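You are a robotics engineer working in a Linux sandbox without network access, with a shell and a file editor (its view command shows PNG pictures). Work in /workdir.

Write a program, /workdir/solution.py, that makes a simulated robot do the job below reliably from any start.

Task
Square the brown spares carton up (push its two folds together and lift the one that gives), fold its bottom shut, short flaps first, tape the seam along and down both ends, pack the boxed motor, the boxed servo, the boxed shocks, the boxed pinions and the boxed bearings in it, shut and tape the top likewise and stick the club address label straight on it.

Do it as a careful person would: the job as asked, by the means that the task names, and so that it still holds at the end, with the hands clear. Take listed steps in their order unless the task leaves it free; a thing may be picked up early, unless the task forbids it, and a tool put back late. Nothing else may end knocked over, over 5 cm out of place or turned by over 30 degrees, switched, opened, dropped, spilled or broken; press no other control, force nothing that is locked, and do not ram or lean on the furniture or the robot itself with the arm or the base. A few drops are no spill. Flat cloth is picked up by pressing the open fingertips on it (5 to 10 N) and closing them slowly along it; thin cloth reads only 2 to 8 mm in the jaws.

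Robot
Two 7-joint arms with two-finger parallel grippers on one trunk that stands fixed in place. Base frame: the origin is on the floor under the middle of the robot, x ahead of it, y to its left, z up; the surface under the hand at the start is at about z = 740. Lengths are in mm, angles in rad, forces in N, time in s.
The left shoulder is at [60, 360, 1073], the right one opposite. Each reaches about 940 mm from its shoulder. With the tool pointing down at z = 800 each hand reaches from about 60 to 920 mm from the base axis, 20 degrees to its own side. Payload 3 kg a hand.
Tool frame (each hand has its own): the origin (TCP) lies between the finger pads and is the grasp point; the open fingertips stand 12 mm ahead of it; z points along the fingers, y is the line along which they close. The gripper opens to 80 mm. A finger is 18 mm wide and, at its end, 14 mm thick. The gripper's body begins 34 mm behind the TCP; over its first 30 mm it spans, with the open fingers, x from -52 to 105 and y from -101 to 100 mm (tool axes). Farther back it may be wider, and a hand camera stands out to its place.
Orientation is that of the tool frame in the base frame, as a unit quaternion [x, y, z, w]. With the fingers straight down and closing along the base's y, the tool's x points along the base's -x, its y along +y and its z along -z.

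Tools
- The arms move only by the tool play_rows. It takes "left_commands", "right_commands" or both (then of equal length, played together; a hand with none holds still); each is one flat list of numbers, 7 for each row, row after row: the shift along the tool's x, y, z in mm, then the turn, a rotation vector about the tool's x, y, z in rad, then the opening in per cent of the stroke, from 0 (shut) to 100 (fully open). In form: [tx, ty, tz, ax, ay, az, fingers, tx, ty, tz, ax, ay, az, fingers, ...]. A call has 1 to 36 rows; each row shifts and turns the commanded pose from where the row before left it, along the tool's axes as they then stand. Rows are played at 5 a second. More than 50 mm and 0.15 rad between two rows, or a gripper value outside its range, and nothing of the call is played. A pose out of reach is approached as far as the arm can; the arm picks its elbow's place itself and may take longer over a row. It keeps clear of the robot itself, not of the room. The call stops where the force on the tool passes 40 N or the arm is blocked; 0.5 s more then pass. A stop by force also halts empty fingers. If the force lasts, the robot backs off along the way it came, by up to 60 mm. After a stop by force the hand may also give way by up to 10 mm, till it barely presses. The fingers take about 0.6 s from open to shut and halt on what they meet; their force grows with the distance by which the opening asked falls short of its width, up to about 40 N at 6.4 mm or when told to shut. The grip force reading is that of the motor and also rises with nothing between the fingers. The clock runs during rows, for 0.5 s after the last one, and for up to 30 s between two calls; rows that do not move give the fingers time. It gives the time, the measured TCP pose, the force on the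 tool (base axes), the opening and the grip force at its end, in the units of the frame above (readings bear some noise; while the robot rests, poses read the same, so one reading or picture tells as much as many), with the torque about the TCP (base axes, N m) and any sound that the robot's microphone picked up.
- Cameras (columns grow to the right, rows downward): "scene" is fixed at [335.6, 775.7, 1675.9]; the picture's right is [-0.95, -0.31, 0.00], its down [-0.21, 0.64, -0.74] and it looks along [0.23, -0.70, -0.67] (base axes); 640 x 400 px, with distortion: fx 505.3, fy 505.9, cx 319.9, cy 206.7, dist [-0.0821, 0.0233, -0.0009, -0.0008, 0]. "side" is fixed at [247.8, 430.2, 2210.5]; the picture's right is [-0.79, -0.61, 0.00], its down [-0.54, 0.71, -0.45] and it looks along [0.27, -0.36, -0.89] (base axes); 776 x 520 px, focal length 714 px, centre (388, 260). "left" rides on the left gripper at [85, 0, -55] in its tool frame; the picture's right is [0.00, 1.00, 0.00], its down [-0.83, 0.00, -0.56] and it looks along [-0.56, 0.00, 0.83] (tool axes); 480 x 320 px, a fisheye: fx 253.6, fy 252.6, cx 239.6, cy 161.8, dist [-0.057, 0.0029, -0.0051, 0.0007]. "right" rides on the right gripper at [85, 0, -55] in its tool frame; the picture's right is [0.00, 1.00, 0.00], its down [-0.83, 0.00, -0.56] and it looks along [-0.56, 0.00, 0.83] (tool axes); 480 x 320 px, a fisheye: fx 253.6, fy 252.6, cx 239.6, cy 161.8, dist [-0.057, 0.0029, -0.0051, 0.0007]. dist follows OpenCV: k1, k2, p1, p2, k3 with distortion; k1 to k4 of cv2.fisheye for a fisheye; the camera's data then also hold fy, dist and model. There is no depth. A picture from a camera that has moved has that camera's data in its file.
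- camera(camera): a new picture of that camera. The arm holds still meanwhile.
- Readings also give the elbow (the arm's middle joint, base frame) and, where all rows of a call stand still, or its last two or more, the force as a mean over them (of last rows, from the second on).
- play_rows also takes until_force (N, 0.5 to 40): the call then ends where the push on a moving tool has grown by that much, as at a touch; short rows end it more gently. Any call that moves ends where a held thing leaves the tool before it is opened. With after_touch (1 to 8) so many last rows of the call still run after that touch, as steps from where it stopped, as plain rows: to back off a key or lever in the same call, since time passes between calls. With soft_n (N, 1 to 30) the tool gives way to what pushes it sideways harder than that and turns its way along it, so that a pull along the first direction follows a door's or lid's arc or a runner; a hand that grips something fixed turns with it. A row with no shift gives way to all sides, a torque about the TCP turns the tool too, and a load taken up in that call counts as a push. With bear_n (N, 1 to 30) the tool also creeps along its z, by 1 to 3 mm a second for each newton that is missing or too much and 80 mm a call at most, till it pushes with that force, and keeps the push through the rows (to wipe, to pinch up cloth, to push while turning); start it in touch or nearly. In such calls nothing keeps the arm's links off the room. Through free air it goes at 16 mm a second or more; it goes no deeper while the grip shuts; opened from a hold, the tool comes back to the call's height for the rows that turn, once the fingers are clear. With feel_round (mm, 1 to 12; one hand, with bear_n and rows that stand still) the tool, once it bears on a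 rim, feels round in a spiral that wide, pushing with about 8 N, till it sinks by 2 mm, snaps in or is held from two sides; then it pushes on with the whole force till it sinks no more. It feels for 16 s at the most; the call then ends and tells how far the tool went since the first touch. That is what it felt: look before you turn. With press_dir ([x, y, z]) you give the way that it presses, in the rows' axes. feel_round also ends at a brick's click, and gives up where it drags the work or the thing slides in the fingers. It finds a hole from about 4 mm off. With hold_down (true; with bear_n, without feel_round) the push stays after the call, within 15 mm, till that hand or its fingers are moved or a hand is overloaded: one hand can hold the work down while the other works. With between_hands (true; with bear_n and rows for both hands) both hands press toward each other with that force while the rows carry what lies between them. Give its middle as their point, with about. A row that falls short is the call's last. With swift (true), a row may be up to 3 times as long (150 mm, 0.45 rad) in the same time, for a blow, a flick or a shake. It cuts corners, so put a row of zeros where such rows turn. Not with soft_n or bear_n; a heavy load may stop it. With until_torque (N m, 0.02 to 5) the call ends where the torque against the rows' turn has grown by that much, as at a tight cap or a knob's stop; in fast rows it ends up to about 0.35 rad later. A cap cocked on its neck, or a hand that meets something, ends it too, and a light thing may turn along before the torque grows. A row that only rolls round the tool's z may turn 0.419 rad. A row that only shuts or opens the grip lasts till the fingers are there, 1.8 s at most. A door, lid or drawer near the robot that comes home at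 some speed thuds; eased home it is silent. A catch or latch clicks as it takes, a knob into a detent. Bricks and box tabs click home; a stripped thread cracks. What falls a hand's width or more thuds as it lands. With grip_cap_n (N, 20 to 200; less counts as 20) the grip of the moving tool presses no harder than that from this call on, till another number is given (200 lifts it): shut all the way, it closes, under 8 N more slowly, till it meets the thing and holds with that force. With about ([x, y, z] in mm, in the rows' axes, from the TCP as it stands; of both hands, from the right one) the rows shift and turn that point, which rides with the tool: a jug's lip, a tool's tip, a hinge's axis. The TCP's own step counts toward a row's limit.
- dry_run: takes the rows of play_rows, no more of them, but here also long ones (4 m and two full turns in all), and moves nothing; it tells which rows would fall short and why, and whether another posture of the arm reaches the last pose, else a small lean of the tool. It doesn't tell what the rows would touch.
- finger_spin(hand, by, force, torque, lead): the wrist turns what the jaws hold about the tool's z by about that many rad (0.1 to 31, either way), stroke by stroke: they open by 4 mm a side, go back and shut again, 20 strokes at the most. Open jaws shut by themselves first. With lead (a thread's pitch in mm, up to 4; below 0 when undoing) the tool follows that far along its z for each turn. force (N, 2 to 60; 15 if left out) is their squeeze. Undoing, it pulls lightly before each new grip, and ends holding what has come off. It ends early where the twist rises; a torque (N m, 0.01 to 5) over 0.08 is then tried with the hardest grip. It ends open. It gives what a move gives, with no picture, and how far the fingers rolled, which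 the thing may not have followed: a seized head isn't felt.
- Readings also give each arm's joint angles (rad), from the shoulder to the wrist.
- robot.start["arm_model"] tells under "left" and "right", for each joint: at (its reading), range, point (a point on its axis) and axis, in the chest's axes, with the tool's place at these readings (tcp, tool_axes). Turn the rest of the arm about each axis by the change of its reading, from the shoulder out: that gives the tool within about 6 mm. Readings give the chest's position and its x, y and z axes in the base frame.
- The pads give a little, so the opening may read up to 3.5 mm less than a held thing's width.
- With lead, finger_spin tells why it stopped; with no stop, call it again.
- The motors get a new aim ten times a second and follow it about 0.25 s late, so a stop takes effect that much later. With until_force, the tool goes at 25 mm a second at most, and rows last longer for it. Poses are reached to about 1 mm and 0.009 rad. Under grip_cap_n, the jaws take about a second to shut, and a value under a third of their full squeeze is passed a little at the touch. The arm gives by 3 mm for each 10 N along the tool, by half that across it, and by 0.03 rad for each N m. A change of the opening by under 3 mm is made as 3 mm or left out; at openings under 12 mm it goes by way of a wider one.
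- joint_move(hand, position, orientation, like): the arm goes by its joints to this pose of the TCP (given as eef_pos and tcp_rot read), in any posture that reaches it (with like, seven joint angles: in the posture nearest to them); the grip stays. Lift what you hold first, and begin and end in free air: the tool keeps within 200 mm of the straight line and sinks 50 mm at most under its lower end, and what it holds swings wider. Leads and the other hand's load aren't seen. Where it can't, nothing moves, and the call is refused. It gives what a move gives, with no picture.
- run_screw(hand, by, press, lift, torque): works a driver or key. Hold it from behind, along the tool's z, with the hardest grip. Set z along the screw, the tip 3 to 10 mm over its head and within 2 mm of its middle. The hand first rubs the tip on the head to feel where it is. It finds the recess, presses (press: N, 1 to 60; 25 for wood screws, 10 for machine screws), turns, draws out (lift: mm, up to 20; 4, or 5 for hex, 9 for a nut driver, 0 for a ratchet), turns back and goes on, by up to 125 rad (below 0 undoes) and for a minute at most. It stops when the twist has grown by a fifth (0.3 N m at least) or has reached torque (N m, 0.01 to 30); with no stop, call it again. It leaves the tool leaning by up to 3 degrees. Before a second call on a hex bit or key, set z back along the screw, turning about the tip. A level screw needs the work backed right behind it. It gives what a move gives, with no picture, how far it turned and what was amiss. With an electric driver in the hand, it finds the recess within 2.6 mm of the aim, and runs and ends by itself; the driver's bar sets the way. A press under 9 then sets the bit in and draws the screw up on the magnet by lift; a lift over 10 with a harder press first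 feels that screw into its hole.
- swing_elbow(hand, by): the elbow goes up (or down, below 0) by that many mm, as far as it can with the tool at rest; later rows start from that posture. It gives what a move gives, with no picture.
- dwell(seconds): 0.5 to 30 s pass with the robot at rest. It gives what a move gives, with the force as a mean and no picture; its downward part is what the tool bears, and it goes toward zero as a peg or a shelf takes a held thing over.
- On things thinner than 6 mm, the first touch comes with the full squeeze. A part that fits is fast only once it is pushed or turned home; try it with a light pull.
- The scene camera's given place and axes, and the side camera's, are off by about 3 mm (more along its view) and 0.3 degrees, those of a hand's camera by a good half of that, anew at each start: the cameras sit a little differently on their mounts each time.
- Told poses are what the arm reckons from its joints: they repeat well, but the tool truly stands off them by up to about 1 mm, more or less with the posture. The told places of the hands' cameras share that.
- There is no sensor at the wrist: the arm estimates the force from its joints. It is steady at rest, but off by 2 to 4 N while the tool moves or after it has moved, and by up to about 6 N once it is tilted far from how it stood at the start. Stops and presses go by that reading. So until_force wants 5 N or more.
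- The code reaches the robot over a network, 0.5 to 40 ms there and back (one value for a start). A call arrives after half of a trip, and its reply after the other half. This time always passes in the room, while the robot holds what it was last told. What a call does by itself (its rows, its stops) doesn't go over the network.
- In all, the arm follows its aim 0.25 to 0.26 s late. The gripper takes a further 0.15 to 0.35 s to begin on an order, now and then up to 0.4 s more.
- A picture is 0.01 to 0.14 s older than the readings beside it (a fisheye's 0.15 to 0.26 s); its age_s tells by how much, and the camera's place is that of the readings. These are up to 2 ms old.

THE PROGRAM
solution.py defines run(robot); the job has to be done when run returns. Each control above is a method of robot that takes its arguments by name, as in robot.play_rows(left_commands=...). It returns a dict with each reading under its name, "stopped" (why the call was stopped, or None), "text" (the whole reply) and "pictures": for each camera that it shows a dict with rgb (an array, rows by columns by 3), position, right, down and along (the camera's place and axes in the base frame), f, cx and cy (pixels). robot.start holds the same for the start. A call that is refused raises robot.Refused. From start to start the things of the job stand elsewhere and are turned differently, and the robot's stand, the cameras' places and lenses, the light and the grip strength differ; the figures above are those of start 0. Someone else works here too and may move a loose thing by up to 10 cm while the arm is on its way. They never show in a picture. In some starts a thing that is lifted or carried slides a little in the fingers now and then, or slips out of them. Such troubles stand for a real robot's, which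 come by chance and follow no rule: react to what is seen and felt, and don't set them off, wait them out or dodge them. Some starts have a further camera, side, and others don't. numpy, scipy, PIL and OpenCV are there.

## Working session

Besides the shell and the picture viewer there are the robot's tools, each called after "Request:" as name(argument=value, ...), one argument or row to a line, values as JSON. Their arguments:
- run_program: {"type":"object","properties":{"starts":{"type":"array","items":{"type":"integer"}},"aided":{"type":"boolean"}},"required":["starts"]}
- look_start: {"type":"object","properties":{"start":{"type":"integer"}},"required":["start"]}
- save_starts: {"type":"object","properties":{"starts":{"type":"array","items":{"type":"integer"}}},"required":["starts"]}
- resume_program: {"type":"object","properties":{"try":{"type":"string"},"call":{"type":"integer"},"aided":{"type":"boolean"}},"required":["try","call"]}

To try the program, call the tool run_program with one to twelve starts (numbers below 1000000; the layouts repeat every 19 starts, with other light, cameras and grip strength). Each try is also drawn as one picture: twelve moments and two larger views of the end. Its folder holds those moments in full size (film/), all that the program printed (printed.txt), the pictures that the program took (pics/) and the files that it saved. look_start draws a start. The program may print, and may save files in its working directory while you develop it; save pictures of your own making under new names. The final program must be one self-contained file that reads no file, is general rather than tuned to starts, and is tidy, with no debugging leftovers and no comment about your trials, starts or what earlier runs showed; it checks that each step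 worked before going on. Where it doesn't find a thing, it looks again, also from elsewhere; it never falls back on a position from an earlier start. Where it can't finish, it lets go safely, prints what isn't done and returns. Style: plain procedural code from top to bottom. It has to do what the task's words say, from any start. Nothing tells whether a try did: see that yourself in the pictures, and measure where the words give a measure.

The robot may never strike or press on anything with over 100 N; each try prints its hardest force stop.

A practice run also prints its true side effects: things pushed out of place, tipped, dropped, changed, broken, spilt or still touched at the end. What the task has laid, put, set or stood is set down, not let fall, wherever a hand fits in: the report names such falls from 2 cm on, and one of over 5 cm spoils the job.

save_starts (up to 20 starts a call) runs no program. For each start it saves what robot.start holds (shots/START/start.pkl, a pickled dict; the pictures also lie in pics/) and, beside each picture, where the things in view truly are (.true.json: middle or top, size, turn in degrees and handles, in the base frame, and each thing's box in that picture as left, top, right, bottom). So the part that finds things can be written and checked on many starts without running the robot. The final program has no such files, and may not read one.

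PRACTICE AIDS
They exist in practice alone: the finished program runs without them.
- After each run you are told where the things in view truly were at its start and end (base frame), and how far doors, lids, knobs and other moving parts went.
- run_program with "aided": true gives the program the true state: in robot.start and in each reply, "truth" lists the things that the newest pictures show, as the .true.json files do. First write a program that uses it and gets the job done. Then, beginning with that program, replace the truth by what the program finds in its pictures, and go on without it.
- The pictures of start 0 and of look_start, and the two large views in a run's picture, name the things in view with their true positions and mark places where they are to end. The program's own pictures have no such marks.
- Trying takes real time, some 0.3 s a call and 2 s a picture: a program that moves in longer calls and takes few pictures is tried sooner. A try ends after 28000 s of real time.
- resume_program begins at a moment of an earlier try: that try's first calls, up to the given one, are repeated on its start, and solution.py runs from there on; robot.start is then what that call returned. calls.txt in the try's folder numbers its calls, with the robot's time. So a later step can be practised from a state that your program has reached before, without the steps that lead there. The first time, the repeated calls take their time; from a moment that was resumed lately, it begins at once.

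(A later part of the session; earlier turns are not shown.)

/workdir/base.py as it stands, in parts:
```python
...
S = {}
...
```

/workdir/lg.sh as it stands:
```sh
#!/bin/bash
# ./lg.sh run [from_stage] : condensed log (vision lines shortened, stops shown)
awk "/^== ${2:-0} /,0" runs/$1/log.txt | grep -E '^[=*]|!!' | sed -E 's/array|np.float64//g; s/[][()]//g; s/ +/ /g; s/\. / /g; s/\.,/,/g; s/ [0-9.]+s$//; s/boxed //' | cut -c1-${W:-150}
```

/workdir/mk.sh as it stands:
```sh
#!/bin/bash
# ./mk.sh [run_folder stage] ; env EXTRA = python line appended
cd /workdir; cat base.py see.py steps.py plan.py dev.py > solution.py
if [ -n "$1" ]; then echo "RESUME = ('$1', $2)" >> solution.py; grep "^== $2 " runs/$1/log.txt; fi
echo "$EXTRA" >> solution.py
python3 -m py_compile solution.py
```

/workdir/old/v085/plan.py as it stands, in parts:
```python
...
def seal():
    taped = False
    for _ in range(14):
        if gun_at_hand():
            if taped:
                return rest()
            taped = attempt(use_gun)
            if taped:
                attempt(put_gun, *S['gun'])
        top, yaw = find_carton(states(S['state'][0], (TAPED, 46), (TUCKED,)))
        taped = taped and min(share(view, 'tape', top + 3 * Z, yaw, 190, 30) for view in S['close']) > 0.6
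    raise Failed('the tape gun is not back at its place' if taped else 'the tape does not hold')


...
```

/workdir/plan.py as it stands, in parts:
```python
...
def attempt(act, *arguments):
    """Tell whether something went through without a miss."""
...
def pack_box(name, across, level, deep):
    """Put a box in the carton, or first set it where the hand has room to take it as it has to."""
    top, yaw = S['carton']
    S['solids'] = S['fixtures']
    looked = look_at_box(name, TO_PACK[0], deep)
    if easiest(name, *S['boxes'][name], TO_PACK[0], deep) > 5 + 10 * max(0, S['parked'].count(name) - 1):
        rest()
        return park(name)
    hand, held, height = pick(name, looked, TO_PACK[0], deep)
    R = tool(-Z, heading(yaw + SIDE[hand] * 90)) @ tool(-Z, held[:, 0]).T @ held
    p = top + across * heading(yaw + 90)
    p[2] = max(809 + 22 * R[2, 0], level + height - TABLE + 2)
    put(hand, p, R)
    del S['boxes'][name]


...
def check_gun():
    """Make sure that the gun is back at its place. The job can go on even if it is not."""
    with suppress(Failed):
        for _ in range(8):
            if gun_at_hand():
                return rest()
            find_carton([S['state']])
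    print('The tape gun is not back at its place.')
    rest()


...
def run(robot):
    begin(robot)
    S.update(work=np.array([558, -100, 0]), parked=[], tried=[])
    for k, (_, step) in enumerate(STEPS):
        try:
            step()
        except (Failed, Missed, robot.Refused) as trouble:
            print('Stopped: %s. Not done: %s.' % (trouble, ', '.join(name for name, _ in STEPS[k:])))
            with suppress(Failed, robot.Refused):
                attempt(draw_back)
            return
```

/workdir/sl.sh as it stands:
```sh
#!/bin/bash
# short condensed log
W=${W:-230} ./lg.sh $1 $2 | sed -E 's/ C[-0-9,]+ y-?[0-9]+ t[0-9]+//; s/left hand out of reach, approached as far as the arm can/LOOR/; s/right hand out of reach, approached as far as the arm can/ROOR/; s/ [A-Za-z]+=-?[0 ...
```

```bash
cd /workdir; grep -E '^ (33[4-9]|34[0-2]|45[0-9]) ' runs/089_start152/log.txt | cut -c1-170 | sed -E 's/ [A-Za-z]+=-?[0-9]+//g'; for s in 160 136; do echo "--- $s"; C=150 ./sl.sh 089_start$s 6 | grep -v '^\* carton\|tape share\|hover pick\|^\* \(motor\|servo\|shocks\|pinions\|bearings\)' | head -70; done
```

```text
 334 look_at_box:7 L1,1,0 w80.0 R0,0,-1 w80.0 C[561,-141,792] y180 t90 
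 335 look_at_box:8 L1,1,0 w80.0 R-1,-1,1 w80.0 C[561,-141,792] y180 t90 
 336 look_at_box:10 L1,1,0 w80.0 R-1,-1,0 w80.0 C[561,-141,792] y180 t90 
 338 hover:8 L1,0,0 w80.0 R0,-1,1 w80.0 C[561,-141,792] y180 t90 
 339 pick:5 L0,-1,1 w80.0 R0,-1,1 w80.0 C[561,-141,792] y180 t90 
 340 pick:6 L0,-1,0 w0.0 R0,-1,1 w80.0 C[561,-141,792] y180 t90 
 341 draw_back:6 L0,-1,0 w49.9 R0,-1,1 w80.0 C[561,-141,792] y180 t90 
 342 draw_back:8 L0,-1,0 w49.9 R0,0,-1 w80.0 C[561,-141,792] y180 t90 
 450 look_at_box:7 L0,0,0 w80.0 R1,-1,0 w80.0 C[561,-141,792] y180 t90 
 451 look_at_box:8 L0,1,1 w80.0 R0,0,0 w80.0 C[561,-141,792] y180 t90 
 452 look_at_box:10 L0,0,0 w80.0 R0,0,-1 w80.0 C[561,-141,792] y180 t90 
 454 hover:8 L0,0,0 w80.0 R0,-1,0 w80.0 C[561,-141,792] y180 t90 
 455 pick:5 L0,0,0 w80.0 R0,-1,0 w80.0 C[561,-141,792] y180 t90 
 456 pick:6 L0,0,0 w61.9 R0,-1,0 w80.0 C[561,-141,792] y180 t90 
 457 pick:8 L-1,1,-1 w61.9 R-1,0,0 w80.0 C[561,-141,792] y180 t90 
 458 pick:9 L1,0,1 w11.8 R0,-1,0 w80.0 C[561,-141,792] y180 t90 !! stopped in row 5 (left hand): the held thing left the tool; the commanded pose is now the measu
 459 draw_back:6 L1,0,1 w49.9 R0,-1,0 w80.0 C[561,-141,792] y180 t90 
--- 160
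== 6 tape the bottom call 213 08:49:37
* red tape gun 671 -399 11 0.9 1 err -3, -1, 1
 237 rips:3 L0,3,6 w52.0 R1,3,0 w0.0 !! stopped in row 1 right hand: the held thing left the tool; the commanded pose is now the measured one
* MISSED use_gun stopped in row 1 right hand: the held thing left the tool; the commanded pose is now the measured 
* red tape gun 883 -16 78 0.32 -1 err 31, 119, 44
* red tape gun 862 -134 138 0.6 0 err 10, 1, 15
* hover slide right 829 -99 866 tilt 36 cam -158 clash 76
 263 drag:3 L0,2,2 w80.1 R0,2,3 w0.0 !! stopped in row 23 right hand: touch
* red tape gun 764 -198 107 0.82 -1 err -4, -6, -2
* red tape gun 764 -198 107 0.82 -1 err -4, -6, -2
* hover slide right 767 -156 817 tilt 36 cam -25 clash 9
 289 drag:3 L0,1,0 w80.1 R1,1,4 w0.0 !! stopped in row 21 right hand: touch
* red tape gun 659 -270 63 0.61 -1 err -5, -7, -1
* red tape gun 659 -280 65 0.66 -1 err -5, -17, 1
* hover fetch_gun right 586 -395 769 tilt 0 cam -115 clash 2
 337 hang_gun:8 L-1,2,0 w80.1 R0,2,-3 w21.8 !! ROOR: row 1
* red tape gun 686 -378 -4 0.88 1 err -3, -1, 0
 362 take_gun:11 L1,1,8 w52.0 R0,3,-1 w0.0 !! stopped in row 16 right hand: the held thing left the tool; the commanded pose is now the measured one
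* MISSED use_gun stopped in row 16 right hand: the held thing left the tool; the commanded pose is now the measured
* red tape gun 565 -278 -50 0.72 1 err -4, 2, -2
* red tape gun 568 -284 -48 0.89 1 err -1, -4, 0
* hover slide right 600 -306 810 tilt 0 cam 90 clash 0
 388 drag:3 L-1,0,0 w80.1 R1,0,2 w0.0 !! stopped in row 19 right hand: touch
 389 drag:5 L1,0,1 w80.1 R-1,1,2 w9.9 !! stopped in row 3 right hand: FORCE 40 N 
* MISSED fetch_gun stopped in row 3 right hand: FORCE 40 N 
* red tape gun 567 -280 -49 0.75 1 err -4, 0, -1
* red tape gun 570 -285 -48 0.89 1 err -1, -5, 0
* hover slide right 602 -307 810 tilt 0 cam 120 clash 0
 416 drag:3 L0,2,0 w80.1 R2,0,1 w0.0 !! stopped in row 19 right hand: touch
 417 drag:5 L-1,3,1 w80.1 R1,0,2 w0.0 !! stopped in row 2 right hand: FORCE 40 N 
* MISSED fetch_gun stopped in row 2 right hand: FORCE 40 N 
* red tape gun 567 -279 -49 0.76 1 err -5, 1, -1
* red tape gun 572 -285 -48 0.89 1 err 0, -5, 0
* hover slide right 604 -307 810 tilt 0 cam -150 clash 0
 444 drag:3 L0,1,0 w80.1 R1,-3,1 w0.0 !! stopped in row 19 right hand: touch
* red tape gun 650 -348 -48 0.85 1 err -3, 0, 0
* red tape gun 650 -348 -48 0.85 1 err -3, 0, 0
* hover slide right 681 -371 810 tilt 0 cam 90 clash 0
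 470 drag:3 L-1,2,1 w80.1 R0,0,2 w0.0 !! stopped in row 20 right hand: touch
 471 drag:5 L-1,1,-1 w80.1 R1,0,1 w9.9 !! stopped in row 8 right hand: FORCE 40 N 
* MISSED fetch_gun stopped in row 8 right hand: FORCE 40 N 
* red tape gun 648 -341 -47 0.86 1 err -3, 1, 0
* red tape gun 648 -341 -47 0.86 1 err -3, 1, 0
* hover slide right 672 -354 813 tilt 14 cam -163 clash 0
 498 drag:3 L0,3,0 w80.1 R1,0,2 w0.0 !! stopped in row 19 right hand: touch
* red tape gun 729 -414 -38 0.87 1 err -2, -0, 0
* red tape gun 729 -414 -38 0.87 1 err -2, -0, 0
* hover fetch_gun right 612 -345 769 tilt 0 cam 142 clash 0
 527 hang_gun:8 L-1,2,1 w80.1 R0,-1,-4 w21.8 !! ROOR: row 1
* red tape gun 673 -369 0 0.85 1 err -5, -2, 0
* red tape gun 673 -370 0 0.86 1 err -5, -1, 0
== 7 turn the carton over call 618 09:05:16
== 8 open the top flaps call 632 09:06:04
== 9 pack the boxes call 660 09:07:16
== 10 fold the top call 792 09:11:29
== 11 tape the top call 822 09:12:55
* red tape gun 674 -372 0 0.86 1 err -4, -3, 0
* red tape gun 674 -373 0 0.89 1 err -3, -1, 0
== 12 stick the label on call 896 09:16:09
* club address label 846 154 1 0.77 err -2, 1, 0
--- 136
== 6 tape the bottom call 183 08:48:45
* red tape gun 772 -339 9 0.89 1 err -2, -2, 0
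 199 tape:8 L-2,2,8 w51.8 R-3,-4,-1 w0.0 !! stopped in row 4 right hand: the held thing left the tool; the commanded pose is now the measured one
* MISSED use_gun stopped in row 4 right hand: the held thing left the tool; the commanded pose is now the measured 
* red tape gun 736 -238 173 0.71 0 err -0, -5, -1
* red tape gun 736 -238 173 0.71 0 err -0, -5, -1
* hover slide right 697 -234 861 tilt 0 cam 165 clash 2
 225 drag:3 L-1,-1,1 w79.9 R-1,0,0 w0.0 !! stopped in row 21 right hand: touch
* red tape gun 730 -291 -175 0.23 -1 err 5, -2, 0
* red tape gun 728 -289 -174 0.7 -1 err 3, -0, 1
* hover slide right 689 -285 810 tilt 0 cam 15 clash 0
 251 drag:3 L0,-2,2 w79.9 R-2,-3,0 w0.0 !! stopped in row 19 right hand: touch
* red tape gun 683 -304 -171 0.28 -1 err -4, -3, 0
* red tape gun 691 -301 -170 0.73 -1 err 4, 0, 1
* hover fetch_gun right 827 -295 769 tilt 0 cam -170 clash 0
 280 hang_gun:8 L0,0,1 w79.9 R-1,-3,-6 w21.9 !! ROOR: row 1
 281 hang_gun:9 L-1,0,2 w79.9 R-2,-1,-2 w0.0 !! stopped in row 5 right hand: the held thing left the tool; the commanded pose is now the measured one
* MISSED fetch_gun stopped in row 5 right hand: the held thing left the tool; the commanded pose is now the measured 
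* red tape gun 855 -175 -73 0.58 -1 err 27, 13, 11
* red tape gun 863 -174 -74 0.74 -1 err 35, 14, 10
* hover slide right 858 -205 815 tilt 36 cam -142 clash 0
 306 drag:3 L-1,0,0 w79.9 R-1,-3,-1 w0.0 !! stopped in row 21 right hand: touch
* red tape gun 809 -270 -73 0.68 -1 err -3, -6, 3
* red tape gun 811 -260 -75 0.77 -1 err -1, 4, 1
* hover slide right 812 -299 810 tilt 0 cam -165 clash 0
 332 drag:3 L-1,-1,1 w79.9 R-1,-1,0 w0.0 !! stopped in row 19 right hand: touch
* red tape gun 813 -310 -70 0.75 -1 err -5, -4, 3
* red tape gun 816 -302 -72 0.78 -1 err -2, 4, 1
* hover slide right 820 -341 810 tilt 0 cam -165 clash 0
 358 drag:3 L-1,-1,0 w79.9 R-3,-1,0 w0.0 !! stopped in row 19 right hand: touch
* red tape gun 817 -338 -66 0.79 -1 err -5, -1, 2
* red tape gun 817 -338 -66 0.79 -1 err -5, -1, 2
* hover slide right 824 -377 810 tilt 0 cam 90 clash 0
 384 drag:3 L0,-1,1 w79.9 R-2,-2,0 w0.0 !! stopped in row 21 right hand: touch
 385 drag:5 L0,0,2 w79.9 R0,-1,-2 w8.6 !! stopped in row 6 right hand: FORCE 40 N 
* MISSED fetch_gun stopped in row 6 right hand: FORCE 40 N 
* red tape gun 814 -332 -58 0.79 -1 err -5, -2, 3
* red tape gun 814 -332 -58 0.79 -1 err -5, -2, 3
* hover slide right 827 -368 810 tilt 0 cam -165 clash 0
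 412 drag:3 L-2,0,0 w79.9 R-2,0,3 w0.0 !! stopped in row 19 right hand: touch
* red tape gun 817 -357 -55 0.81 -1 err -5, 1, 2
* red tape gun 817 -357 -55 0.81 -1 err -5, 1, 2
* hover fetch_gun right 754 -236 769 tilt 0 cam -55 clash 0
 441 hang_gun:8 L-1,-2,1 w79.9 R-1,-1,-6 w21.9 !! ROOR: row 1
* red tape gun 767 -308 -2 0.89 1 err -3, -3, 0
* red tape gun 768 -311 -3 0.89 1 err -2, -2, -1
== 7 turn the carton over call 533 09:03:43
== 8 open the top flaps call 547 09:04:19
== 9 pack the boxes call 575 09:05:40
 674 put:2 L0,1,-1 w0.0 R-2,0,-2 w79.9 !! heard: thud|stopped in row 4 left hand: the held thing left the tool; the commanded pose is now the measured
* MISSED pack_box stopped in row 4 left hand: the held thing left the tool; the commanded pose is now the measured o
* MISSED pack_box the box has moved
== 10 fold the top call 744 09:10:45
== 11 tape the top call 774 09:12:15
* red tape gun 769 -311 -3 0.9 1 err -1, -2, -1
 782 hold_shut:8 L-1,3,8 w52.1 R-2,0,-1 w79.9 !! stopped in row 3 left hand: FORCE 40 N 
* MISSED use_gun stopped in row 3 left hand: FORCE 40 N 
* red tape gun 768 -312 -3 0.9 1 err -2, -3, -1
* red tape gun 770 -315 -3 0.9 1 err -2, -2, 0
== 12 stick the label on call 873 09:15:58
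* club address label 931 239 -27 0.79 err 0, 2, 0
```

```bash
cd /workdir; grep -E '^ (38[5-9]|39[01]|41[4-8]|44[2-6]|46[89]|47[0-2]) ' runs/089_start160/log.txt | sed -E 's/ [A-Za-z]+=-?[0-9]+//g; s/C\[.*t[0-9]+//' | cut -c1-200; grep -h 'drag:5' runs/08[5-9]_*/log.txt | sed -E 's/ [A-Za-z]+=-?[0-9]+//g; s/C\[.*t[0-9]+//' | cut -c1-100
```

```text
 385 hover:7 L-1,1,-1 w80.1 R2,-1,0 w0.0  
 386 hover:8 L0,1,-1 w80.1 R1,-2,2 w0.0  
 387 drag:2 L-1,2,0 w80.1 R-1,0,1 w0.0  
 388 drag:3 L-1,0,0 w80.1 R1,0,2 w0.0  !! stopped in row 19 (right hand): the force on the tool changed by as much as was asked; the commanded pose now lies on the row's line, as far along as the tool
 389 drag:5 L1,0,1 w80.1 R-1,1,2 w9.9  !! stopped in row 3 (right hand): the force on the tool passed its limit at 40 N (the readings are from after the stop); the commanded pose is now the measured o
 390 retrace:4 L1,0,0 w80.1 R1,1,1 w0.0  
 391 draw_back:6 L0,0,0 w80.1 R1,1,1 w0.0  
 414 hover:8 L-1,2,0 w80.1 R1,0,1 w0.0  
 415 drag:2 L0,2,0 w80.1 R1,0,0 w0.0  
 416 drag:3 L0,2,0 w80.1 R2,0,1 w0.0  !! stopped in row 19 (right hand): the force on the tool changed by as much as was asked; the commanded pose now lies on the row's line, as far along as the tool 
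 417 drag:5 L-1,3,1 w80.1 R1,0,2 w0.0  !! stopped in row 2 (right hand): the force on the tool passed its limit at 40 N (the readings are from after the stop); the commanded pose is now the measured o
 418 retrace:4 L0,3,1 w80.1 R1,1,2 w0.0  
 442 hover:8 L0,1,1 w80.1 R0,-1,0 w0.0  
 443 drag:2 L0,1,0 w80.1 R2,1,1 w0.0  
 444 drag:3 L0,1,0 w80.1 R1,-3,1 w0.0  !! stopped in row 19 (right hand): the force on the tool changed by as much as was asked; the commanded pose now lies on the row's line, as far along as the tool
 445 drag:5 L1,2,1 w80.1 R-1,2,5 w0.0  
 446 drag:6 L1,2,0 w80.1 R1,-1,0 w0.0  
 468 hover:8 L0,1,2 w80.1 R0,-1,1 w0.0  
 469 drag:2 L-2,2,2 w80.1 R2,0,2 w0.0  
 470 drag:3 L-1,2,1 w80.1 R0,0,2 w0.0  !! stopped in row 20 (right hand): the force on the tool changed by as much as was asked; the commanded pose now lies on the row's line, as far along as the tool
 471 drag:5 L-1,1,-1 w80.1 R1,0,1 w9.9  !! stopped in row 8 (right hand): the force on the tool passed its limit at 40 N (the readings are from after the stop); the commanded pose is now the measured 
 472 retrace:4 L-1,1,0 w80.1 R2,-2,3 w0.0  
 229 drag:5 L-1,0,-2 w79.9 R0,3,6 w0.0  
 77 drag:5 L4,1,4 w0.0 R-1,0,-2 w79.9  
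 77 drag:5 L1,0,-1 w52.8 R2,1,5 w0.0  
 234 drag:5 L1,0,0 w80.1 R-1,-3,3 w0.0  
 442 drag:5 L0,1,-1 w80.1 R1,-2,0 w0.0  !! stopped in row 5 (right hand): the force on the tool pass
 459 drag:5 L0,0,-2 w80.1 R-1,-3,5 w0.0  
 531 drag:5 L0,1,-1 w80.1 R-3,1,5 w0.0  
 251 drag:5 L1,2,0 w79.8 R3,0,3 w0.0  
 377 drag:5 L-2,2,0 w80.0 R1,-4,5 w0.0  
 193 drag:5 L1,1,0 w80.0 R1,-1,7 w0.0  
 340 drag:5 L-1,0,-2 w80.0 R0,1,8 w0.0  
 267 drag:5 L0,-1,1 w79.9 R0,-2,4 w0.0  
 301 drag:5 L4,1,5 w0.0 R0,0,1 w79.9  
 98 drag:5 L0,1,0 w52.8 R1,0,4 w0.0  
 223 drag:5 L2,1,-1 w80.1 R-1,-2,4 w0.0  
 249 drag:5 L0,-1,1 w79.9 R0,-2,0 w0.0  
 97 drag:5 L0,-2,0 w80.0 R2,0,3 w0.0  
 512 drag:5 L1,0,1 w79.7 R2,-3,6 w0.0  
 206 drag:5 L1,1,0 w79.9 R1,-3,5 w0.0  
 583 drag:5 L2,2,0 w79.9 R1,1,1 w0.0  
 609 drag:5 L2,2,-1 w79.9 R-3,2,7 w0.0  
 63 drag:5 L0,-2,5 w0.0 R0,-1,-1 w80.1  
 110 drag:5 L1,0,5 w0.0 R-2,-1,-1 w80.1 
 78 drag:5 L0,2,1 w79.9 R1,0,5 w0.0  
 654 drag:5 L0,1,0 w79.9 R1,-1,2 w0.0  !! stopped in row 3 (right hand): the force on the tool passe
 682 drag:5 L-1,0,-1 w79.9 R-2,2,7 w0.0  
 226 drag:5 L-1,0,2 w79.9 R-2,-1,-2 w0.0  
 252 drag:5 L-1,-2,2 w79.9 R-1,0,-2 w0.0  
 307 drag:5 L0,0,1 w79.9 R1,0,2 w0.0  
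 333 drag:5 L-1,-1,1 w79.9 R-1,1,2 w0.0  
 359 drag:5 L-1,-1,0 w79.9 R-2,3,1 w0.0  
 385 drag:5 L0,0,2 w79.9 R0,-1,-2 w8.6  !! stopped in row 6 (right hand): the force on the tool pass
 413 drag:5 L-2,1,-1 w79.9 R-4,2,0 w0.0  
 77 drag:5 L1,0,1 w79.6 R1,2,2 w0.0  
 94 drag:5 L1,2,4 w0.0 R1,-2,1 w80.0  
 264 drag:5 L1,1,1 w80.1 R0,2,1 w0.0  
 290 drag:5 L-1,2,0 w80.1 R3,2,3 w0.0  
 389 drag:5 L1,0,1 w80.1 R-1,1,2 w9.9  !! stopped in row 3 (right hand): the force on the tool passe
 417 drag:5 L-1,3,1 w80.1 R1,0,2 w0.0  !! stopped in row 2 (right hand): the force on the tool passe
 445 drag:5 L1,2,1 w80.1 R-1,2,5 w0.0  
 471 drag:5 L-1,1,-1 w80.1 R1,0,1 w9.9  !! stopped in row 8 (right hand): the force on the tool pass
 499 drag:5 L0,2,1 w80.1 R-1,1,4 w0.0  
 77 drag:5 L-1,1,-1 w52.8 R2,1,7 w0.0  
 203 drag:5 L0,0,2 w80.2 R-1,-2,6 w0.0  
 80 drag:5 L2,1,-2 w80.0 R2,-2,7 w0.0  
 209 drag:5 L1,1,-1 w80.0 R1,-2,5 w0.0  
 193 drag:5 L0,1,0 w80.1 R2,-3,5 w0.0  
 286 drag:5 L0,2,0 w80.1 R1,-2,6 w0.0  
 312 drag:5 L0,1,0 w80.1 R-1,-2,7 w0.0  
 95 drag:5 L1,1,1 w79.8 R3,2,4 w0.0  
 238 drag:5 L0,1,0 w80.2 R1,-3,4 w0.0  
```

```bash
cd /workdir; mkdir -p old/v089; cp base.py see.py steps.py plan.py old/v089/
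python3 - <<'E'
s=open('plan.py').read()
s=s.replace("> 5 + 10 * max(0, S['parked'].count(name) - 1):","> 2 + 5 * max(0, S['parked'].count(name) - 1):")
s=s.replace("""        for _ in range(8):
            attempt(pack_box""","""        for _ in range(14):
            attempt(pack_box""")
s=s.replace("except (Failed, Missed, robot.Refused) as trouble:","except Exception as trouble:")
open('plan.py','w').write(s)
E
diff old/v089/plan.py plan.py; ./mk.sh
```

```text
301c301
<     if easiest(name, *S['boxes'][name], TO_PACK[0], deep) > 5 + 10 * max(0, S['parked'].count(name) - 1):
---
>     if easiest(name, *S['boxes'][name], TO_PACK[0], deep) > 2 + 5 * max(0, S['parked'].count(name) - 1):
524c524
<         for _ in range(8):
---
>         for _ in range(14):
569c569
<         except (Failed, Missed, robot.Refused) as trouble:
---
>         except Exception as trouble:
```

Request:
run_program(
  starts=[152,167,168,169,170,171,172,173,174,175,176,177],
  aided=false,
)

```text
start 152: the program ran to its end; ended at 1071 s after 573 calls; force stops 0; side effects: boxed servo was let fall 3 cm into its place; picture: runs/090_start152/film.png
truly, at the start (base frame, mm): brown spares carton middle [579.0, -102.0, 742.0], turned -98.0 degrees; boxed motor middle [764.0, 147.0, 760.0], turned 52.0 degrees; brown spares carton inside top [535.0, -96.0, 813.0], turned -98.0 degrees; boxed servo middle [583.0, 72.0, 753.0], turned -121.0 degrees; boxed shocks middle [799.0, -30.0, 751.0], turned -124.0 degrees; boxed pinions middle [690.0, 38.0, 750.0], turned 177.0 degrees; boxed bearings middle [499.0, 125.0, 752.0], turned -94.0 degrees; club address label middle [870.0, 179.0, 815.0], turned -86.0 degrees; brown spares carton back wall middle [560.0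, -240.0, 751.0], turned to 178.0 degrees (shut 90.0, open 0.0); brown spares carton back bottom flap middle [475.0, -229.0, 751.0], turned to 0.0 degrees (shut 90.0, open 0.0); brown spares carton back top flap middle [646.0, -252.0, 751.0], turned to 0.0 degrees (shut 90.0, open 0.0); brown spares carton front bottom flap middle [493.0, -90.0, 742.0], turned to 0.0 degrees (shut 90.0, open 0.0); brown spares carton left wall middle [583.0, -72.0, 748.0], turned to 2.0 degrees (shut 90.0, open 0.0); brown spares carton left bottom flap middle [501.0, -61.0, 748.0], turned to 0.0 degrees (shut 90.0, open 0.0); brown spares carton front top flap middle [665.0, -113.0, 742.0], turned to 0.0 degrees (shut 90.0, open 0.0); brown spares carton left top flap middle [665.0, -83.0, 748.0], turned to 0.0 degrees (shut 90.0, open 0.0)
truly, at the end (base frame, mm): brown spares carton middle [558.0, -136.0, 792.0], turned 176.0 degrees; boxed motor middle [560.0, -105.0, 765.0], turned -93.0 degrees; brown spares carton inside top [563.0, -65.0, 748.0], turned 176.0 degrees; boxed servo middle [563.0, -49.0, 756.0], turned -95.0 degrees; boxed shocks middle [564.0, -52.0, 780.0], turned -93.0 degrees; boxed pinions middle [561.0, -101.0, 795.0], turned 176.0 degrees; boxed bearings middle [565.0, -54.0, 803.0], turned -4.0 degrees; club address label middle [560.0, -36.0, 845.0], turned -94.0 degrees; brown spares carton back top flap middle [562.0, -28.0, 843.0], turned to 90.2 degrees (shut 90.0, open 0.0); rear left buggy wheel middle [583.0, 415.0, 802.0], turned to -0.0 degrees (shut 0.0, open 360.0); brown spares carton front top flap middle [560.0, -101.0, 843.0], turned to 90.2 degrees (shut 90.0, open 0.0); brown spares carton back wall middle [564.0, 7.0, 792.0], turned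 to 91.8 degrees (shut 90.0, open 0.0); brown spares carton right top flap middle [495.0, -58.0, 839.0], turned to 89.9 degrees (shut 90.0, open 0.0); long stick pack middle [628.0, 319.0, 752.0], turned 0.0 degrees; blue battery strap middle [648.0, 255.0, 747.0], turned 0.0 degrees; yellow capped oil middle [636.0, -532.0, 791.0], turned -90.0 degrees
truly, parts that move: brown spares carton back wall turns from 90 (shut) to 0 (open) degrees: 178 at the start, 46.6 to 178 on the way, 91.8 at the end; brown spares carton back bottom flap turns from 90 (shut) to 0 (open) degrees: 0 at the start, -92.6 to 90.3 on the way, 90 at the end; brown spares carton back top flap turns from 90 (shut) to 0 (open) degrees: 0 at the start, -119 to 90.3 on the way, 90.2 at the end; brown spares carton front bottom flap turns from 90 (shut) to 0 (open) degrees: 0 at the start, -93.5 to 90.4 on the way, 90 at the end; brown spares carton left wall turns from 90 (shut) to 0 (open) degrees: 2 at the start, 2 to 133.4 on the way, 88.1 at the end; brown spares carton left bottom flap turns from 90 (shut) to 0 (open) degrees: 0 at the start, 0 to 144.3 on the way, 89.7 at the end; brown spares carton front top flap turns from 90 (shut) to 0 (open) degrees: 0 at the start, -122.1 to 90.3 on the way, 90.2 at the end; brown spares carton left top flap turns from 90 (shut) to 0 (open) degrees: 0 at the start, -83.9 to 144.8 on the way, 89.9 at the end

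start 167: the program ran to its end; ended at 1065 s after 567 calls; force stops 0; side effects: boxed motor was let fall 2 cm into its place; boxed servo was let fall 3 cm into its place; picture: runs/090_start167/film.png
truly, at the start (base frame, mm): brown spares carton middle [501.0, -38.0, 742.0], turned 163.0 degrees; boxed motor middle [652.0, 113.0, 760.0], turned -123.0 degrees; brown spares carton inside top [514.0, 4.0, 813.0], turned 163.0 degrees; boxed servo middle [551.0, 191.0, 753.0], turned -69.0 degrees; boxed shocks middle [409.0, 191.0, 751.0], turned 15.0 degrees; boxed pinions middle [674.0, -18.0, 750.0], turned 155.0 degrees; boxed bearings middle [706.0, -174.0, 752.0], turned 137.0 degrees; club address label middle [802.0, 149.0, 815.0], turned -92.0 degrees; long stick pack middle [578.0, 319.0, 752.0], turned 0.0 degrees; blue battery strap middle [598.0, 255.0, 747.0], turned 0.0 degrees; rear left buggy wheel middle [533.0, 415.0, 802.0], turned to -0.0 degrees (shut 0.0, open 360.0); red tape gun middle [649.0, -368.0, 769.0], turned 13.0 degrees; silver buggy motor middle [712.0, 321.0, 758.0], turned 0.0 degrees; red finned motor clamp middle [732.0, 257.0, 757.0], turned -90.0 degrees; rear right buggy wheel middle [707.0, 415.0, 802.0], turned to -0.0 degrees (shut 0.0, open 360.0); brown spares carton front bottom flap middle [527.0, 44.0, 742.0], turned to 0.0 degrees (shut 90.0, open 0.0)
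truly, at the end (base frame, mm): brown spares carton middle [550.0, -142.0, 792.0], turned 175.0 degrees; boxed motor middle [551.0, -109.0, 765.0], turned -95.0 degrees; brown spares carton inside top [556.0, -70.0, 748.0], turned 175.0 degrees; boxed servo middle [553.0, -55.0, 756.0], turned -94.0 degrees; boxed shocks middle [554.0, -53.0, 780.0], turned -95.0 degrees; boxed pinions middle [552.0, -106.0, 795.0], turned 175.0 degrees; boxed bearings middle [552.0, -54.0, 803.0], turned -6.0 degrees; club address label middle [558.0, -43.0, 845.0], turned -94.0 degrees; rear left buggy wheel middle [533.0, 415.0, 802.0], turned to -0.0 degrees (shut 0.0, open 360.0); brown spares carton back top flap middle [552.0, -34.0, 843.0], turned to 90.3 degrees (shut 90.0, open 0.0); brown spares carton front top flap middle [553.0, -106.0, 843.0], turned to 90.2 degrees (shut 90.0, open 0.0); long stick pack middle [578.0, 319.0, 752.0], turned 0.0 degrees; blue battery strap middle [598.0, 255.0, 747.0], turned 0.0 degrees; yellow capped oil middle [586.0, -532.0, 791.0], turned -90.0 degrees; red tape gun middle [649.0, -364.0, 769.0], turned 14.0 degrees; brown spares carton back wall middle [555.0, 2.0, 792.0], turned to 92.7 degrees (shut 90.0, open 0.0)
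truly, parts that move: rear left buggy wheel turns from 0 (shut) to 360 (open) degrees: -0 at the start, -0 to -0 on the way, -0 at the end; rear right buggy wheel turns from 0 (shut) to 360 (open) degrees: -0 at the start, -0 to -0 on the way, -0 at the end; brown spares carton front bottom flap turns from 90 (shut) to 0 (open) degrees: 0 at the start, -93.1 to 90.4 on the way, 90 at the end; brown spares carton left top flap turns from 90 (shut) to 0 (open) degrees: 0 at the start, -83.9 to 145.2 on the way, 90 at the end; brown spares carton left wall turns from 90 (shut) to 0 (open) degrees: 2 at the start, 2 to 132.7 on the way, 87.3 at the end; brown spares carton left bottom flap turns from 90 (shut) to 0 (open) degrees: 0 at the start, 0 to 146.7 on the way, 89.7 at the end; brown spares carton front top flap turns from 90 (shut) to 0 (open) degrees: 0 at the start, -121.9 to 90.3 on the way, 90.2 at the end; brown spares carton back bottom flap turns from 90 (shut) to 0 (open) degrees: 0 at the start, -92.5 to 90.4 on the way, 90 at the end

start 168: the program ran to its end; ended at 1146 s after 610 calls; force stops 0; side effects: boxed motor was let fall 3 cm into its place; boxed servo was let fall 3 cm into its place; boxed shocks was let fall 2 cm into its place; picture: runs/090_start168/film.png
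truly, at the start (base frame, mm): brown spares carton middle [601.0, -69.0, 742.0], turned -77.0 degrees; boxed motor middle [566.0, 165.0, 760.0], turned -83.0 degrees; brown spares carton inside top [557.0, -79.0, 813.0], turned -77.0 degrees; boxed servo middle [479.0, 73.0, 753.0], turned 162.0 degrees; boxed shocks middle [441.0, 202.0, 751.0], turned -61.0 degrees; boxed pinions middle [582.0, 81.0, 750.0], turned -78.0 degrees; boxed bearings middle [648.0, 80.0, 752.0], turned 15.0 degrees; club address label middle [807.0, 199.0, 815.0], turned -101.0 degrees; rear left buggy wheel middle [533.0, 415.0, 802.0], turned to -0.0 degrees (shut 0.0, open 360.0); long stick pack middle [578.0, 319.0, 752.0], turned 0.0 degrees; rear right buggy wheel middle [707.0, 415.0, 802.0], turned to -0.0 degrees (shut 0.0, open 360.0); blue battery strap middle [598.0, 255.0, 747.0], turned 0.0 degrees; silver buggy motor middle [712.0, 321.0, 758.0], turned 0.0 degrees; red finned motor clamp middle [732.0, 257.0, 757.0], turned -90.0 degrees; buggy chassis middle [620.0, 554.0, 816.0], turned -90.0 degrees; brown spares carton back bottom flap middle [547.0, -224.0, 751.0], turned to 0.0 degrees (shut 90.0, open 0.0)
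truly, at the end (base frame, mm): brown spares carton middle [570.0, -143.0, 792.0], turned 178.0 degrees; boxed motor middle [572.0, -109.0, 765.0], turned 88.0 degrees; brown spares carton inside top [574.0, -71.0, 748.0], turned 178.0 degrees; boxed servo middle [574.0, -55.0, 756.0], turned -93.0 degrees; boxed shocks middle [573.0, -53.0, 780.0], turned -92.0 degrees; boxed pinions middle [573.0, -109.0, 795.0], turned -2.0 degrees; boxed bearings middle [575.0, -52.0, 803.0], turned -3.0 degrees; club address label middle [571.0, -43.0, 845.0], turned -92.0 degrees; rear left buggy wheel middle [533.0, 415.0, 802.0], turned to -0.0 degrees (shut 0.0, open 360.0); long stick pack middle [578.0, 319.0, 752.0], turned 0.0 degrees; blue battery strap middle [598.0, 255.0, 747.0], turned 0.0 degrees; brown spares carton back top flap middle [573.0, -35.0, 843.0], turned to 90.3 degrees (shut 90.0, open 0.0); brown spares carton front top flap middle [572.0, -107.0, 843.0], turned to 90.2 degrees (shut 90.0, open 0.0); yellow capped oil middle [586.0, -532.0, 791.0], turned -90.0 degrees; brown spares carton back wall middle [574.0, 1.0, 792.0], turned to 91.0 degrees (shut 90.0, open 0.0); brown spares carton right top flap middle [506.0, -68.0, 839.0], turned to 89.9 degrees (shut 90.0, open 0.0)
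truly, parts that move: rear left buggy wheel turns from 0 (shut) to 360 (open) degrees: -0 at the start, -0 to -0 on the way, -0 at the end; rear right buggy wheel turns from 0 (shut) to 360 (open) degrees: -0 at the start, -0 to -0 on the way, -0 at the end; brown spares carton back bottom flap turns from 90 (shut) to 0 (open) degrees: 0 at the start, -92.1 to 90.4 on the way, 90 at the end; brown spares carton right bottom flap turns from 90 (shut) to 0 (open) degrees: -0 at the start, -0 to 148.5 on the way, 89.7 at the end; brown spares carton back wall turns from 90 (shut) to 0 (open) degrees: 178 at the start, 46.4 to 178 on the way, 91 at the end; brown spares carton left wall turns from 90 (shut) to 0 (open) degrees: 2 at the start, 2 to 122.7 on the way, 89 at the end; brown spares carton back top flap turns from 90 (shut) to 0 (open) degrees: 0 at the start, -119.7 to 90.4 on the way, 90.3 at the end; brown spares carton left top flap turns from 90 (shut) to 0 (open) degrees: 0 at the start, -83.2 to 148.9 on the way, 90 at the end

start 169: the program ran to its end; ended at 1183 s after 639 calls; force stops 0; side effects: boxed motor was let fall 2 cm into its place; picture: runs/090_start169/film.png
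truly, at the start (base frame, mm): brown spares carton middle [639.0, -156.0, 742.0], turned -116.0 degrees; boxed motor middle [552.0, 57.0, 760.0], turned -169.0 degrees; brown spares carton inside top [599.0, -136.0, 813.0], turned -116.0 degrees; boxed servo middle [427.0, 53.0, 753.0], turned 144.0 degrees; boxed shocks middle [427.0, 147.0, 751.0], turned 110.0 degrees; boxed pinions middle [631.0, 36.0, 750.0], turned 55.0 degrees; boxed bearings middle [816.0, 30.0, 752.0], turned -1.0 degrees; club address label middle [824.0, 154.0, 815.0], turned -109.0 degrees; blue battery strap middle [598.0, 205.0, 747.0], turned 0.0 degrees; long stick pack middle [578.0, 269.0, 752.0], turned 0.0 degrees; red finned motor clamp middle [732.0, 207.0, 757.0], turned -90.0 degrees; rear left buggy wheel middle [533.0, 365.0, 802.0], turned to -0.0 degrees (shut 0.0, open 360.0); silver buggy motor middle [712.0, 271.0, 758.0], turned 0.0 degrees; rear right buggy wheel middle [707.0, 365.0, 802.0], turned to -0.0 degrees (shut 0.0, open 360.0); brown spares carton back bottom flap middle [500.0, -244.0, 751.0], turned to 0.0 degrees (shut 90.0, open 0.0); brown spares carton right bottom flap middle [491.0, -273.0, 744.0], turned to -0.0 degrees (shut 90.0, open 0.0)
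truly, at the end (base frame, mm): brown spares carton middle [556.0, -180.0, 792.0], turned 178.0 degrees; boxed motor middle [557.0, -142.0, 765.0], turned -92.0 degrees; brown spares carton inside top [559.0, -108.0, 748.0], turned 178.0 degrees; boxed servo middle [561.0, -92.0, 758.0], turned -93.0 degrees; boxed shocks middle [559.0, -92.0, 782.0], turned 88.0 degrees; boxed pinions middle [559.0, -145.0, 795.0], turned -2.0 degrees; boxed bearings middle [556.0, -93.0, 805.0], turned -3.0 degrees; club address label middle [556.0, -80.0, 845.0], turned -92.0 degrees; rear left buggy wheel middle [533.0, 365.0, 802.0], turned to 6.1 degrees (shut 0.0, open 360.0); brown spares carton back top flap middle [559.0, -72.0, 843.0], turned to 90.3 degrees (shut 90.0, open 0.0); long stick pack middle [578.0, 269.0, 752.0], turned 0.0 degrees; blue battery strap middle [598.0, 205.0, 747.0], turned 0.0 degrees; brown spares carton front top flap middle [557.0, -145.0, 843.0], turned to 90.3 degrees (shut 90.0, open 0.0); yellow capped oil middle [586.0, -582.0, 791.0], turned -90.0 degrees; brown spares carton back wall middle [560.0, -37.0, 792.0], turned to 90.7 degrees (shut 90.0, open 0.0); brown spares carton right top flap middle [492.0, -106.0, 839.0], turned to 90.0 degrees (shut 90.0, open 0.0)
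truly, parts that move: rear left buggy wheel turns from 0 (shut) to 360 (open) degrees: -0 at the start, -0 to 6.1 on the way, 6.1 at the end; rear right buggy wheel turns from 0 (shut) to 360 (open) degrees: -0 at the start, -0 to -0 on the way, -0 at the end; brown spares carton back bottom flap turns from 90 (shut) to 0 (open) degrees: 0 at the start, -93.5 to 90.4 on the way, 90 at the end; brown spares carton right bottom flap turns from 90 (shut) to 0 (open) degrees: -0 at the start, -0 to 143.7 on the way, 89.7 at the end; brown spares carton back wall turns from 90 (shut) to 0 (open) degrees: 178 at the start, 45.8 to 178 on the way, 90.7 at the end; brown spares carton right wall turns from 90 (shut) to 0 (open) degrees: 2 at the start, 2 to 134.2 on the way, 89.3 at the end; brown spares carton back top flap turns from 90 (shut) to 0 (open) degrees: 0 at the start, -121.6 to 90.4 on the way, 90.3 at the end; brown spares carton left wall turns from 90 (shut) to 0 (open) degrees: 2 at the start, 2 to 123.3 on the way, 89.3 at the end

start 170: the program ran to its end; ended at 1175 s after 644 calls; force stops 0; side effects: boxed motor was let fall 2 cm into its place; boxed servo was let fall 3 cm into its place; picture: runs/090_start170/film.png
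truly, at the start (base frame, mm): boxed motor middle [468.0, 131.0, 760.0], turned 0.0 degrees; brown spares carton inside top [603.0, -23.0, 813.0], turned -163.0 degrees; boxed servo middle [573.0, 121.0, 753.0], turned -104.0 degrees; boxed shocks middle [772.0, 62.0, 751.0], turned -119.0 degrees; boxed pinions middle [649.0, 137.0, 750.0], turned 96.0 degrees; boxed bearings middle [832.0, -40.0, 752.0], turned 56.0 degrees; club address label middle [871.0, 142.0, 815.0], turned -91.0 degrees; rear left buggy wheel middle [583.0, 415.0, 802.0], turned to -0.0 degrees (shut 0.0, open 360.0); long stick pack middle [628.0, 319.0, 752.0], turned 0.0 degrees; brown spares carton back top flap middle [507.0, -189.0, 751.0], turned to 0.0 degrees (shut 90.0, open 0.0); brown spares carton right top flap middle [477.0, -194.0, 744.0], turned to -0.0 degrees (shut 90.0, open 0.0); blue battery strap middle [648.0, 255.0, 747.0], turned 0.0 degrees; brown spares carton back wall middle [482.0, -106.0, 751.0], turned to 178.0 degrees (shut 90.0, open 0.0); rear right buggy wheel middle [757.0, 415.0, 802.0], turned to -0.0 degrees (shut 0.0, open 360.0); brown spares carton front top flap middle [641.0, -149.0, 742.0], turned to 0.0 degrees (shut 90.0, open 0.0); silver buggy motor middle [762.0, 321.0, 758.0], turned 0.0 degrees
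truly, at the end (base frame, mm): brown spares carton middle [558.0, -140.0, 792.0], turned 178.0 degrees; boxed motor middle [558.0, -105.0, 765.0], turned 88.0 degrees; brown spares carton inside top [561.0, -68.0, 748.0], turned 178.0 degrees; boxed servo middle [561.0, -49.0, 756.0], turned -92.0 degrees; boxed shocks middle [563.0, -49.0, 780.0], turned 88.0 degrees; boxed pinions middle [557.0, -101.0, 795.0], turned 178.0 degrees; boxed bearings middle [562.0, -49.0, 803.0], turned -180.0 degrees; club address label middle [560.0, -39.0, 845.0], turned -92.0 degrees; brown spares carton back top flap middle [559.0, -32.0, 843.0], turned to 90.3 degrees (shut 90.0, open 0.0); brown spares carton front top flap middle [560.0, -104.0, 843.0], turned to 90.3 degrees (shut 90.0, open 0.0); brown spares carton back wall middle [560.0, 4.0, 792.0], turned to 91.4 degrees (shut 90.0, open 0.0); long stick pack middle [628.0, 319.0, 752.0], turned 0.0 degrees; brown spares carton right top flap middle [493.0, -65.0, 839.0], turned to 90.0 degrees (shut 90.0, open 0.0); blue battery strap middle [648.0, 255.0, 747.0], turned 0.0 degrees; yellow capped oil middle [636.0, -532.0, 791.0], turned -90.0 degrees; orange towel middle [407.0, -559.0, 760.0], its own corners [[422.0, -566.0, 743.0], [497.0, -494.0, 743.0], [444.0, -485.0, 775.0], [430.0, -713.0, 759.0]], 29% lying open
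truly, parts that move: rear left buggy wheel turns from 0 (shut) to 360 (open) degrees: -0 at the start, -0 to -0 on the way, -0 at the end; brown spares carton back top flap turns from 90 (shut) to 0 (open) degrees: 0 at the start, -120.8 to 90.4 on the way, 90.3 at the end; brown spares carton right top flap turns from 90 (shut) to 0 (open) degrees: -0 at the start, -84.2 to 144.3 on the way, 90 at the end; brown spares carton back wall turns from 90 (shut) to 0 (open) degrees: 178 at the start, 46 to 178 on the way, 91.4 at the end; rear right buggy wheel turns from 0 (shut) to 360 (open) degrees: -0 at the start, -0 to -0 on the way, -0 at the end; brown spares carton front top flap turns from 90 (shut) to 0 (open) degrees: 0 at the start, -120.9 to 90.4 on the way, 90.3 at the end; brown spares carton back bottom flap turns from 90 (shut) to 0 (open) degrees: 0 at the start, -92 to 90.3 on the way, 90 at the end; brown spares carton left top flap turns from 90 (shut) to 0 (open) degrees: 0 at the start, -84.3 to 146.8 on the way, 90 at the end

start 171: the program ran to its end; ended at 1023 s after 549 calls; force stops 0; side effects: boxed motor was let fall 2 cm into its place; boxed servo was let fall 3 cm into its place; picture: runs/090_start171/film.png
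truly, at the start (base frame, mm): brown spares carton middle [579.0, -102.0, 742.0], turned -98.0 degrees; boxed motor middle [764.0, 147.0, 760.0], turned 52.0 degrees; brown spares carton inside top [535.0, -96.0, 813.0], turned -98.0 degrees; boxed servo middle [583.0, 72.0, 753.0], turned -121.0 degrees; boxed shocks middle [799.0, -30.0, 751.0], turned -124.0 degrees; boxed pinions middle [690.0, 38.0, 750.0], turned 177.0 degrees; boxed bearings middle [499.0, 125.0, 752.0], turned -94.0 degrees; club address label middle [870.0, 179.0, 815.0], turned -86.0 degrees; rear left buggy wheel middle [583.0, 415.0, 802.0], turned to -0.0 degrees (shut 0.0, open 360.0); long stick pack middle [628.0, 319.0, 752.0], turned 0.0 degrees; brown spares carton back wall middle [560.0, -240.0, 751.0], turned to 178.0 degrees (shut 90.0, open 0.0); blue battery strap middle [648.0, 255.0, 747.0], turned 0.0 degrees; brown spares carton back bottom flap middle [475.0, -229.0, 751.0], turned to 0.0 degrees (shut 90.0, open 0.0); brown spares carton back top flap middle [646.0, -252.0, 751.0], turned to 0.0 degrees (shut 90.0, open 0.0); rear right buggy wheel middle [757.0, 415.0, 802.0], turned to -0.0 degrees (shut 0.0, open 360.0); silver buggy motor middle [762.0, 321.0, 758.0], turned 0.0 degrees
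truly, at the end (base frame, mm): brown spares carton middle [559.0, -148.0, 792.0], turned -180.0 degrees; boxed motor middle [559.0, -111.0, 767.0], turned -90.0 degrees; brown spares carton inside top [559.0, -76.0, 748.0], turned -180.0 degrees; boxed servo middle [558.0, -57.0, 756.0], turned -88.0 degrees; boxed shocks middle [555.0, -59.0, 780.0], turned -89.0 degrees; boxed pinions middle [556.0, -112.0, 797.0], turned -179.0 degrees; boxed bearings middle [556.0, -60.0, 803.0], turned -178.0 degrees; club address label middle [556.0, -48.0, 845.0], turned -90.0 degrees; brown spares carton front top flap middle [559.0, -112.0, 843.0], turned to 90.3 degrees (shut 90.0, open 0.0); brown spares carton back top flap middle [557.0, -40.0, 843.0], turned to 90.3 degrees (shut 90.0, open 0.0); rear left buggy wheel middle [583.0, 415.0, 802.0], turned to -0.0 degrees (shut 0.0, open 360.0); brown spares carton back wall middle [557.0, -4.0, 792.0], turned to 90.8 degrees (shut 90.0, open 0.0); long stick pack middle [628.0, 319.0, 752.0], turned 0.0 degrees; brown spares carton right top flap middle [492.0, -76.0, 839.0], turned to 90.2 degrees (shut 90.0, open 0.0); yellow capped oil middle [636.0, -532.0, 791.0], turned -90.0 degrees; blue battery strap middle [648.0, 255.0, 747.0], turned 0.0 degrees
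truly, parts that move: rear left buggy wheel turns from 0 (shut) to 360 (open) degrees: -0 at the start, -0 to -0 on the way, -0 at the end; brown spares carton back wall turns from 90 (shut) to 0 (open) degrees: 178 at the start, 46 to 178 on the way, 90.8 at the end; brown spares carton back bottom flap turns from 90 (shut) to 0 (open) degrees: 0 at the start, -93.3 to 90.4 on the way, 90 at the end; brown spares carton back top flap turns from 90 (shut) to 0 (open) degrees: 0 at the start, -119.6 to 90.4 on the way, 90.3 at the end; rear right buggy wheel turns from 0 (shut) to 360 (open) degrees: -0 at the start, -0 to -0 on the way, -0 at the end; brown spares carton left top flap turns from 90 (shut) to 0 (open) degrees: 0 at the start, -84.5 to 147.9 on the way, 90 at the end; brown spares carton left wall turns from 90 (shut) to 0 (open) degrees: 2 at the start, 2 to 134 on the way, 89.2 at the end; brown spares carton front top flap turns from 90 (shut) to 0 (open) degrees: 0 at the start, -121.5 to 90.4 on the way, 90.3 at the end

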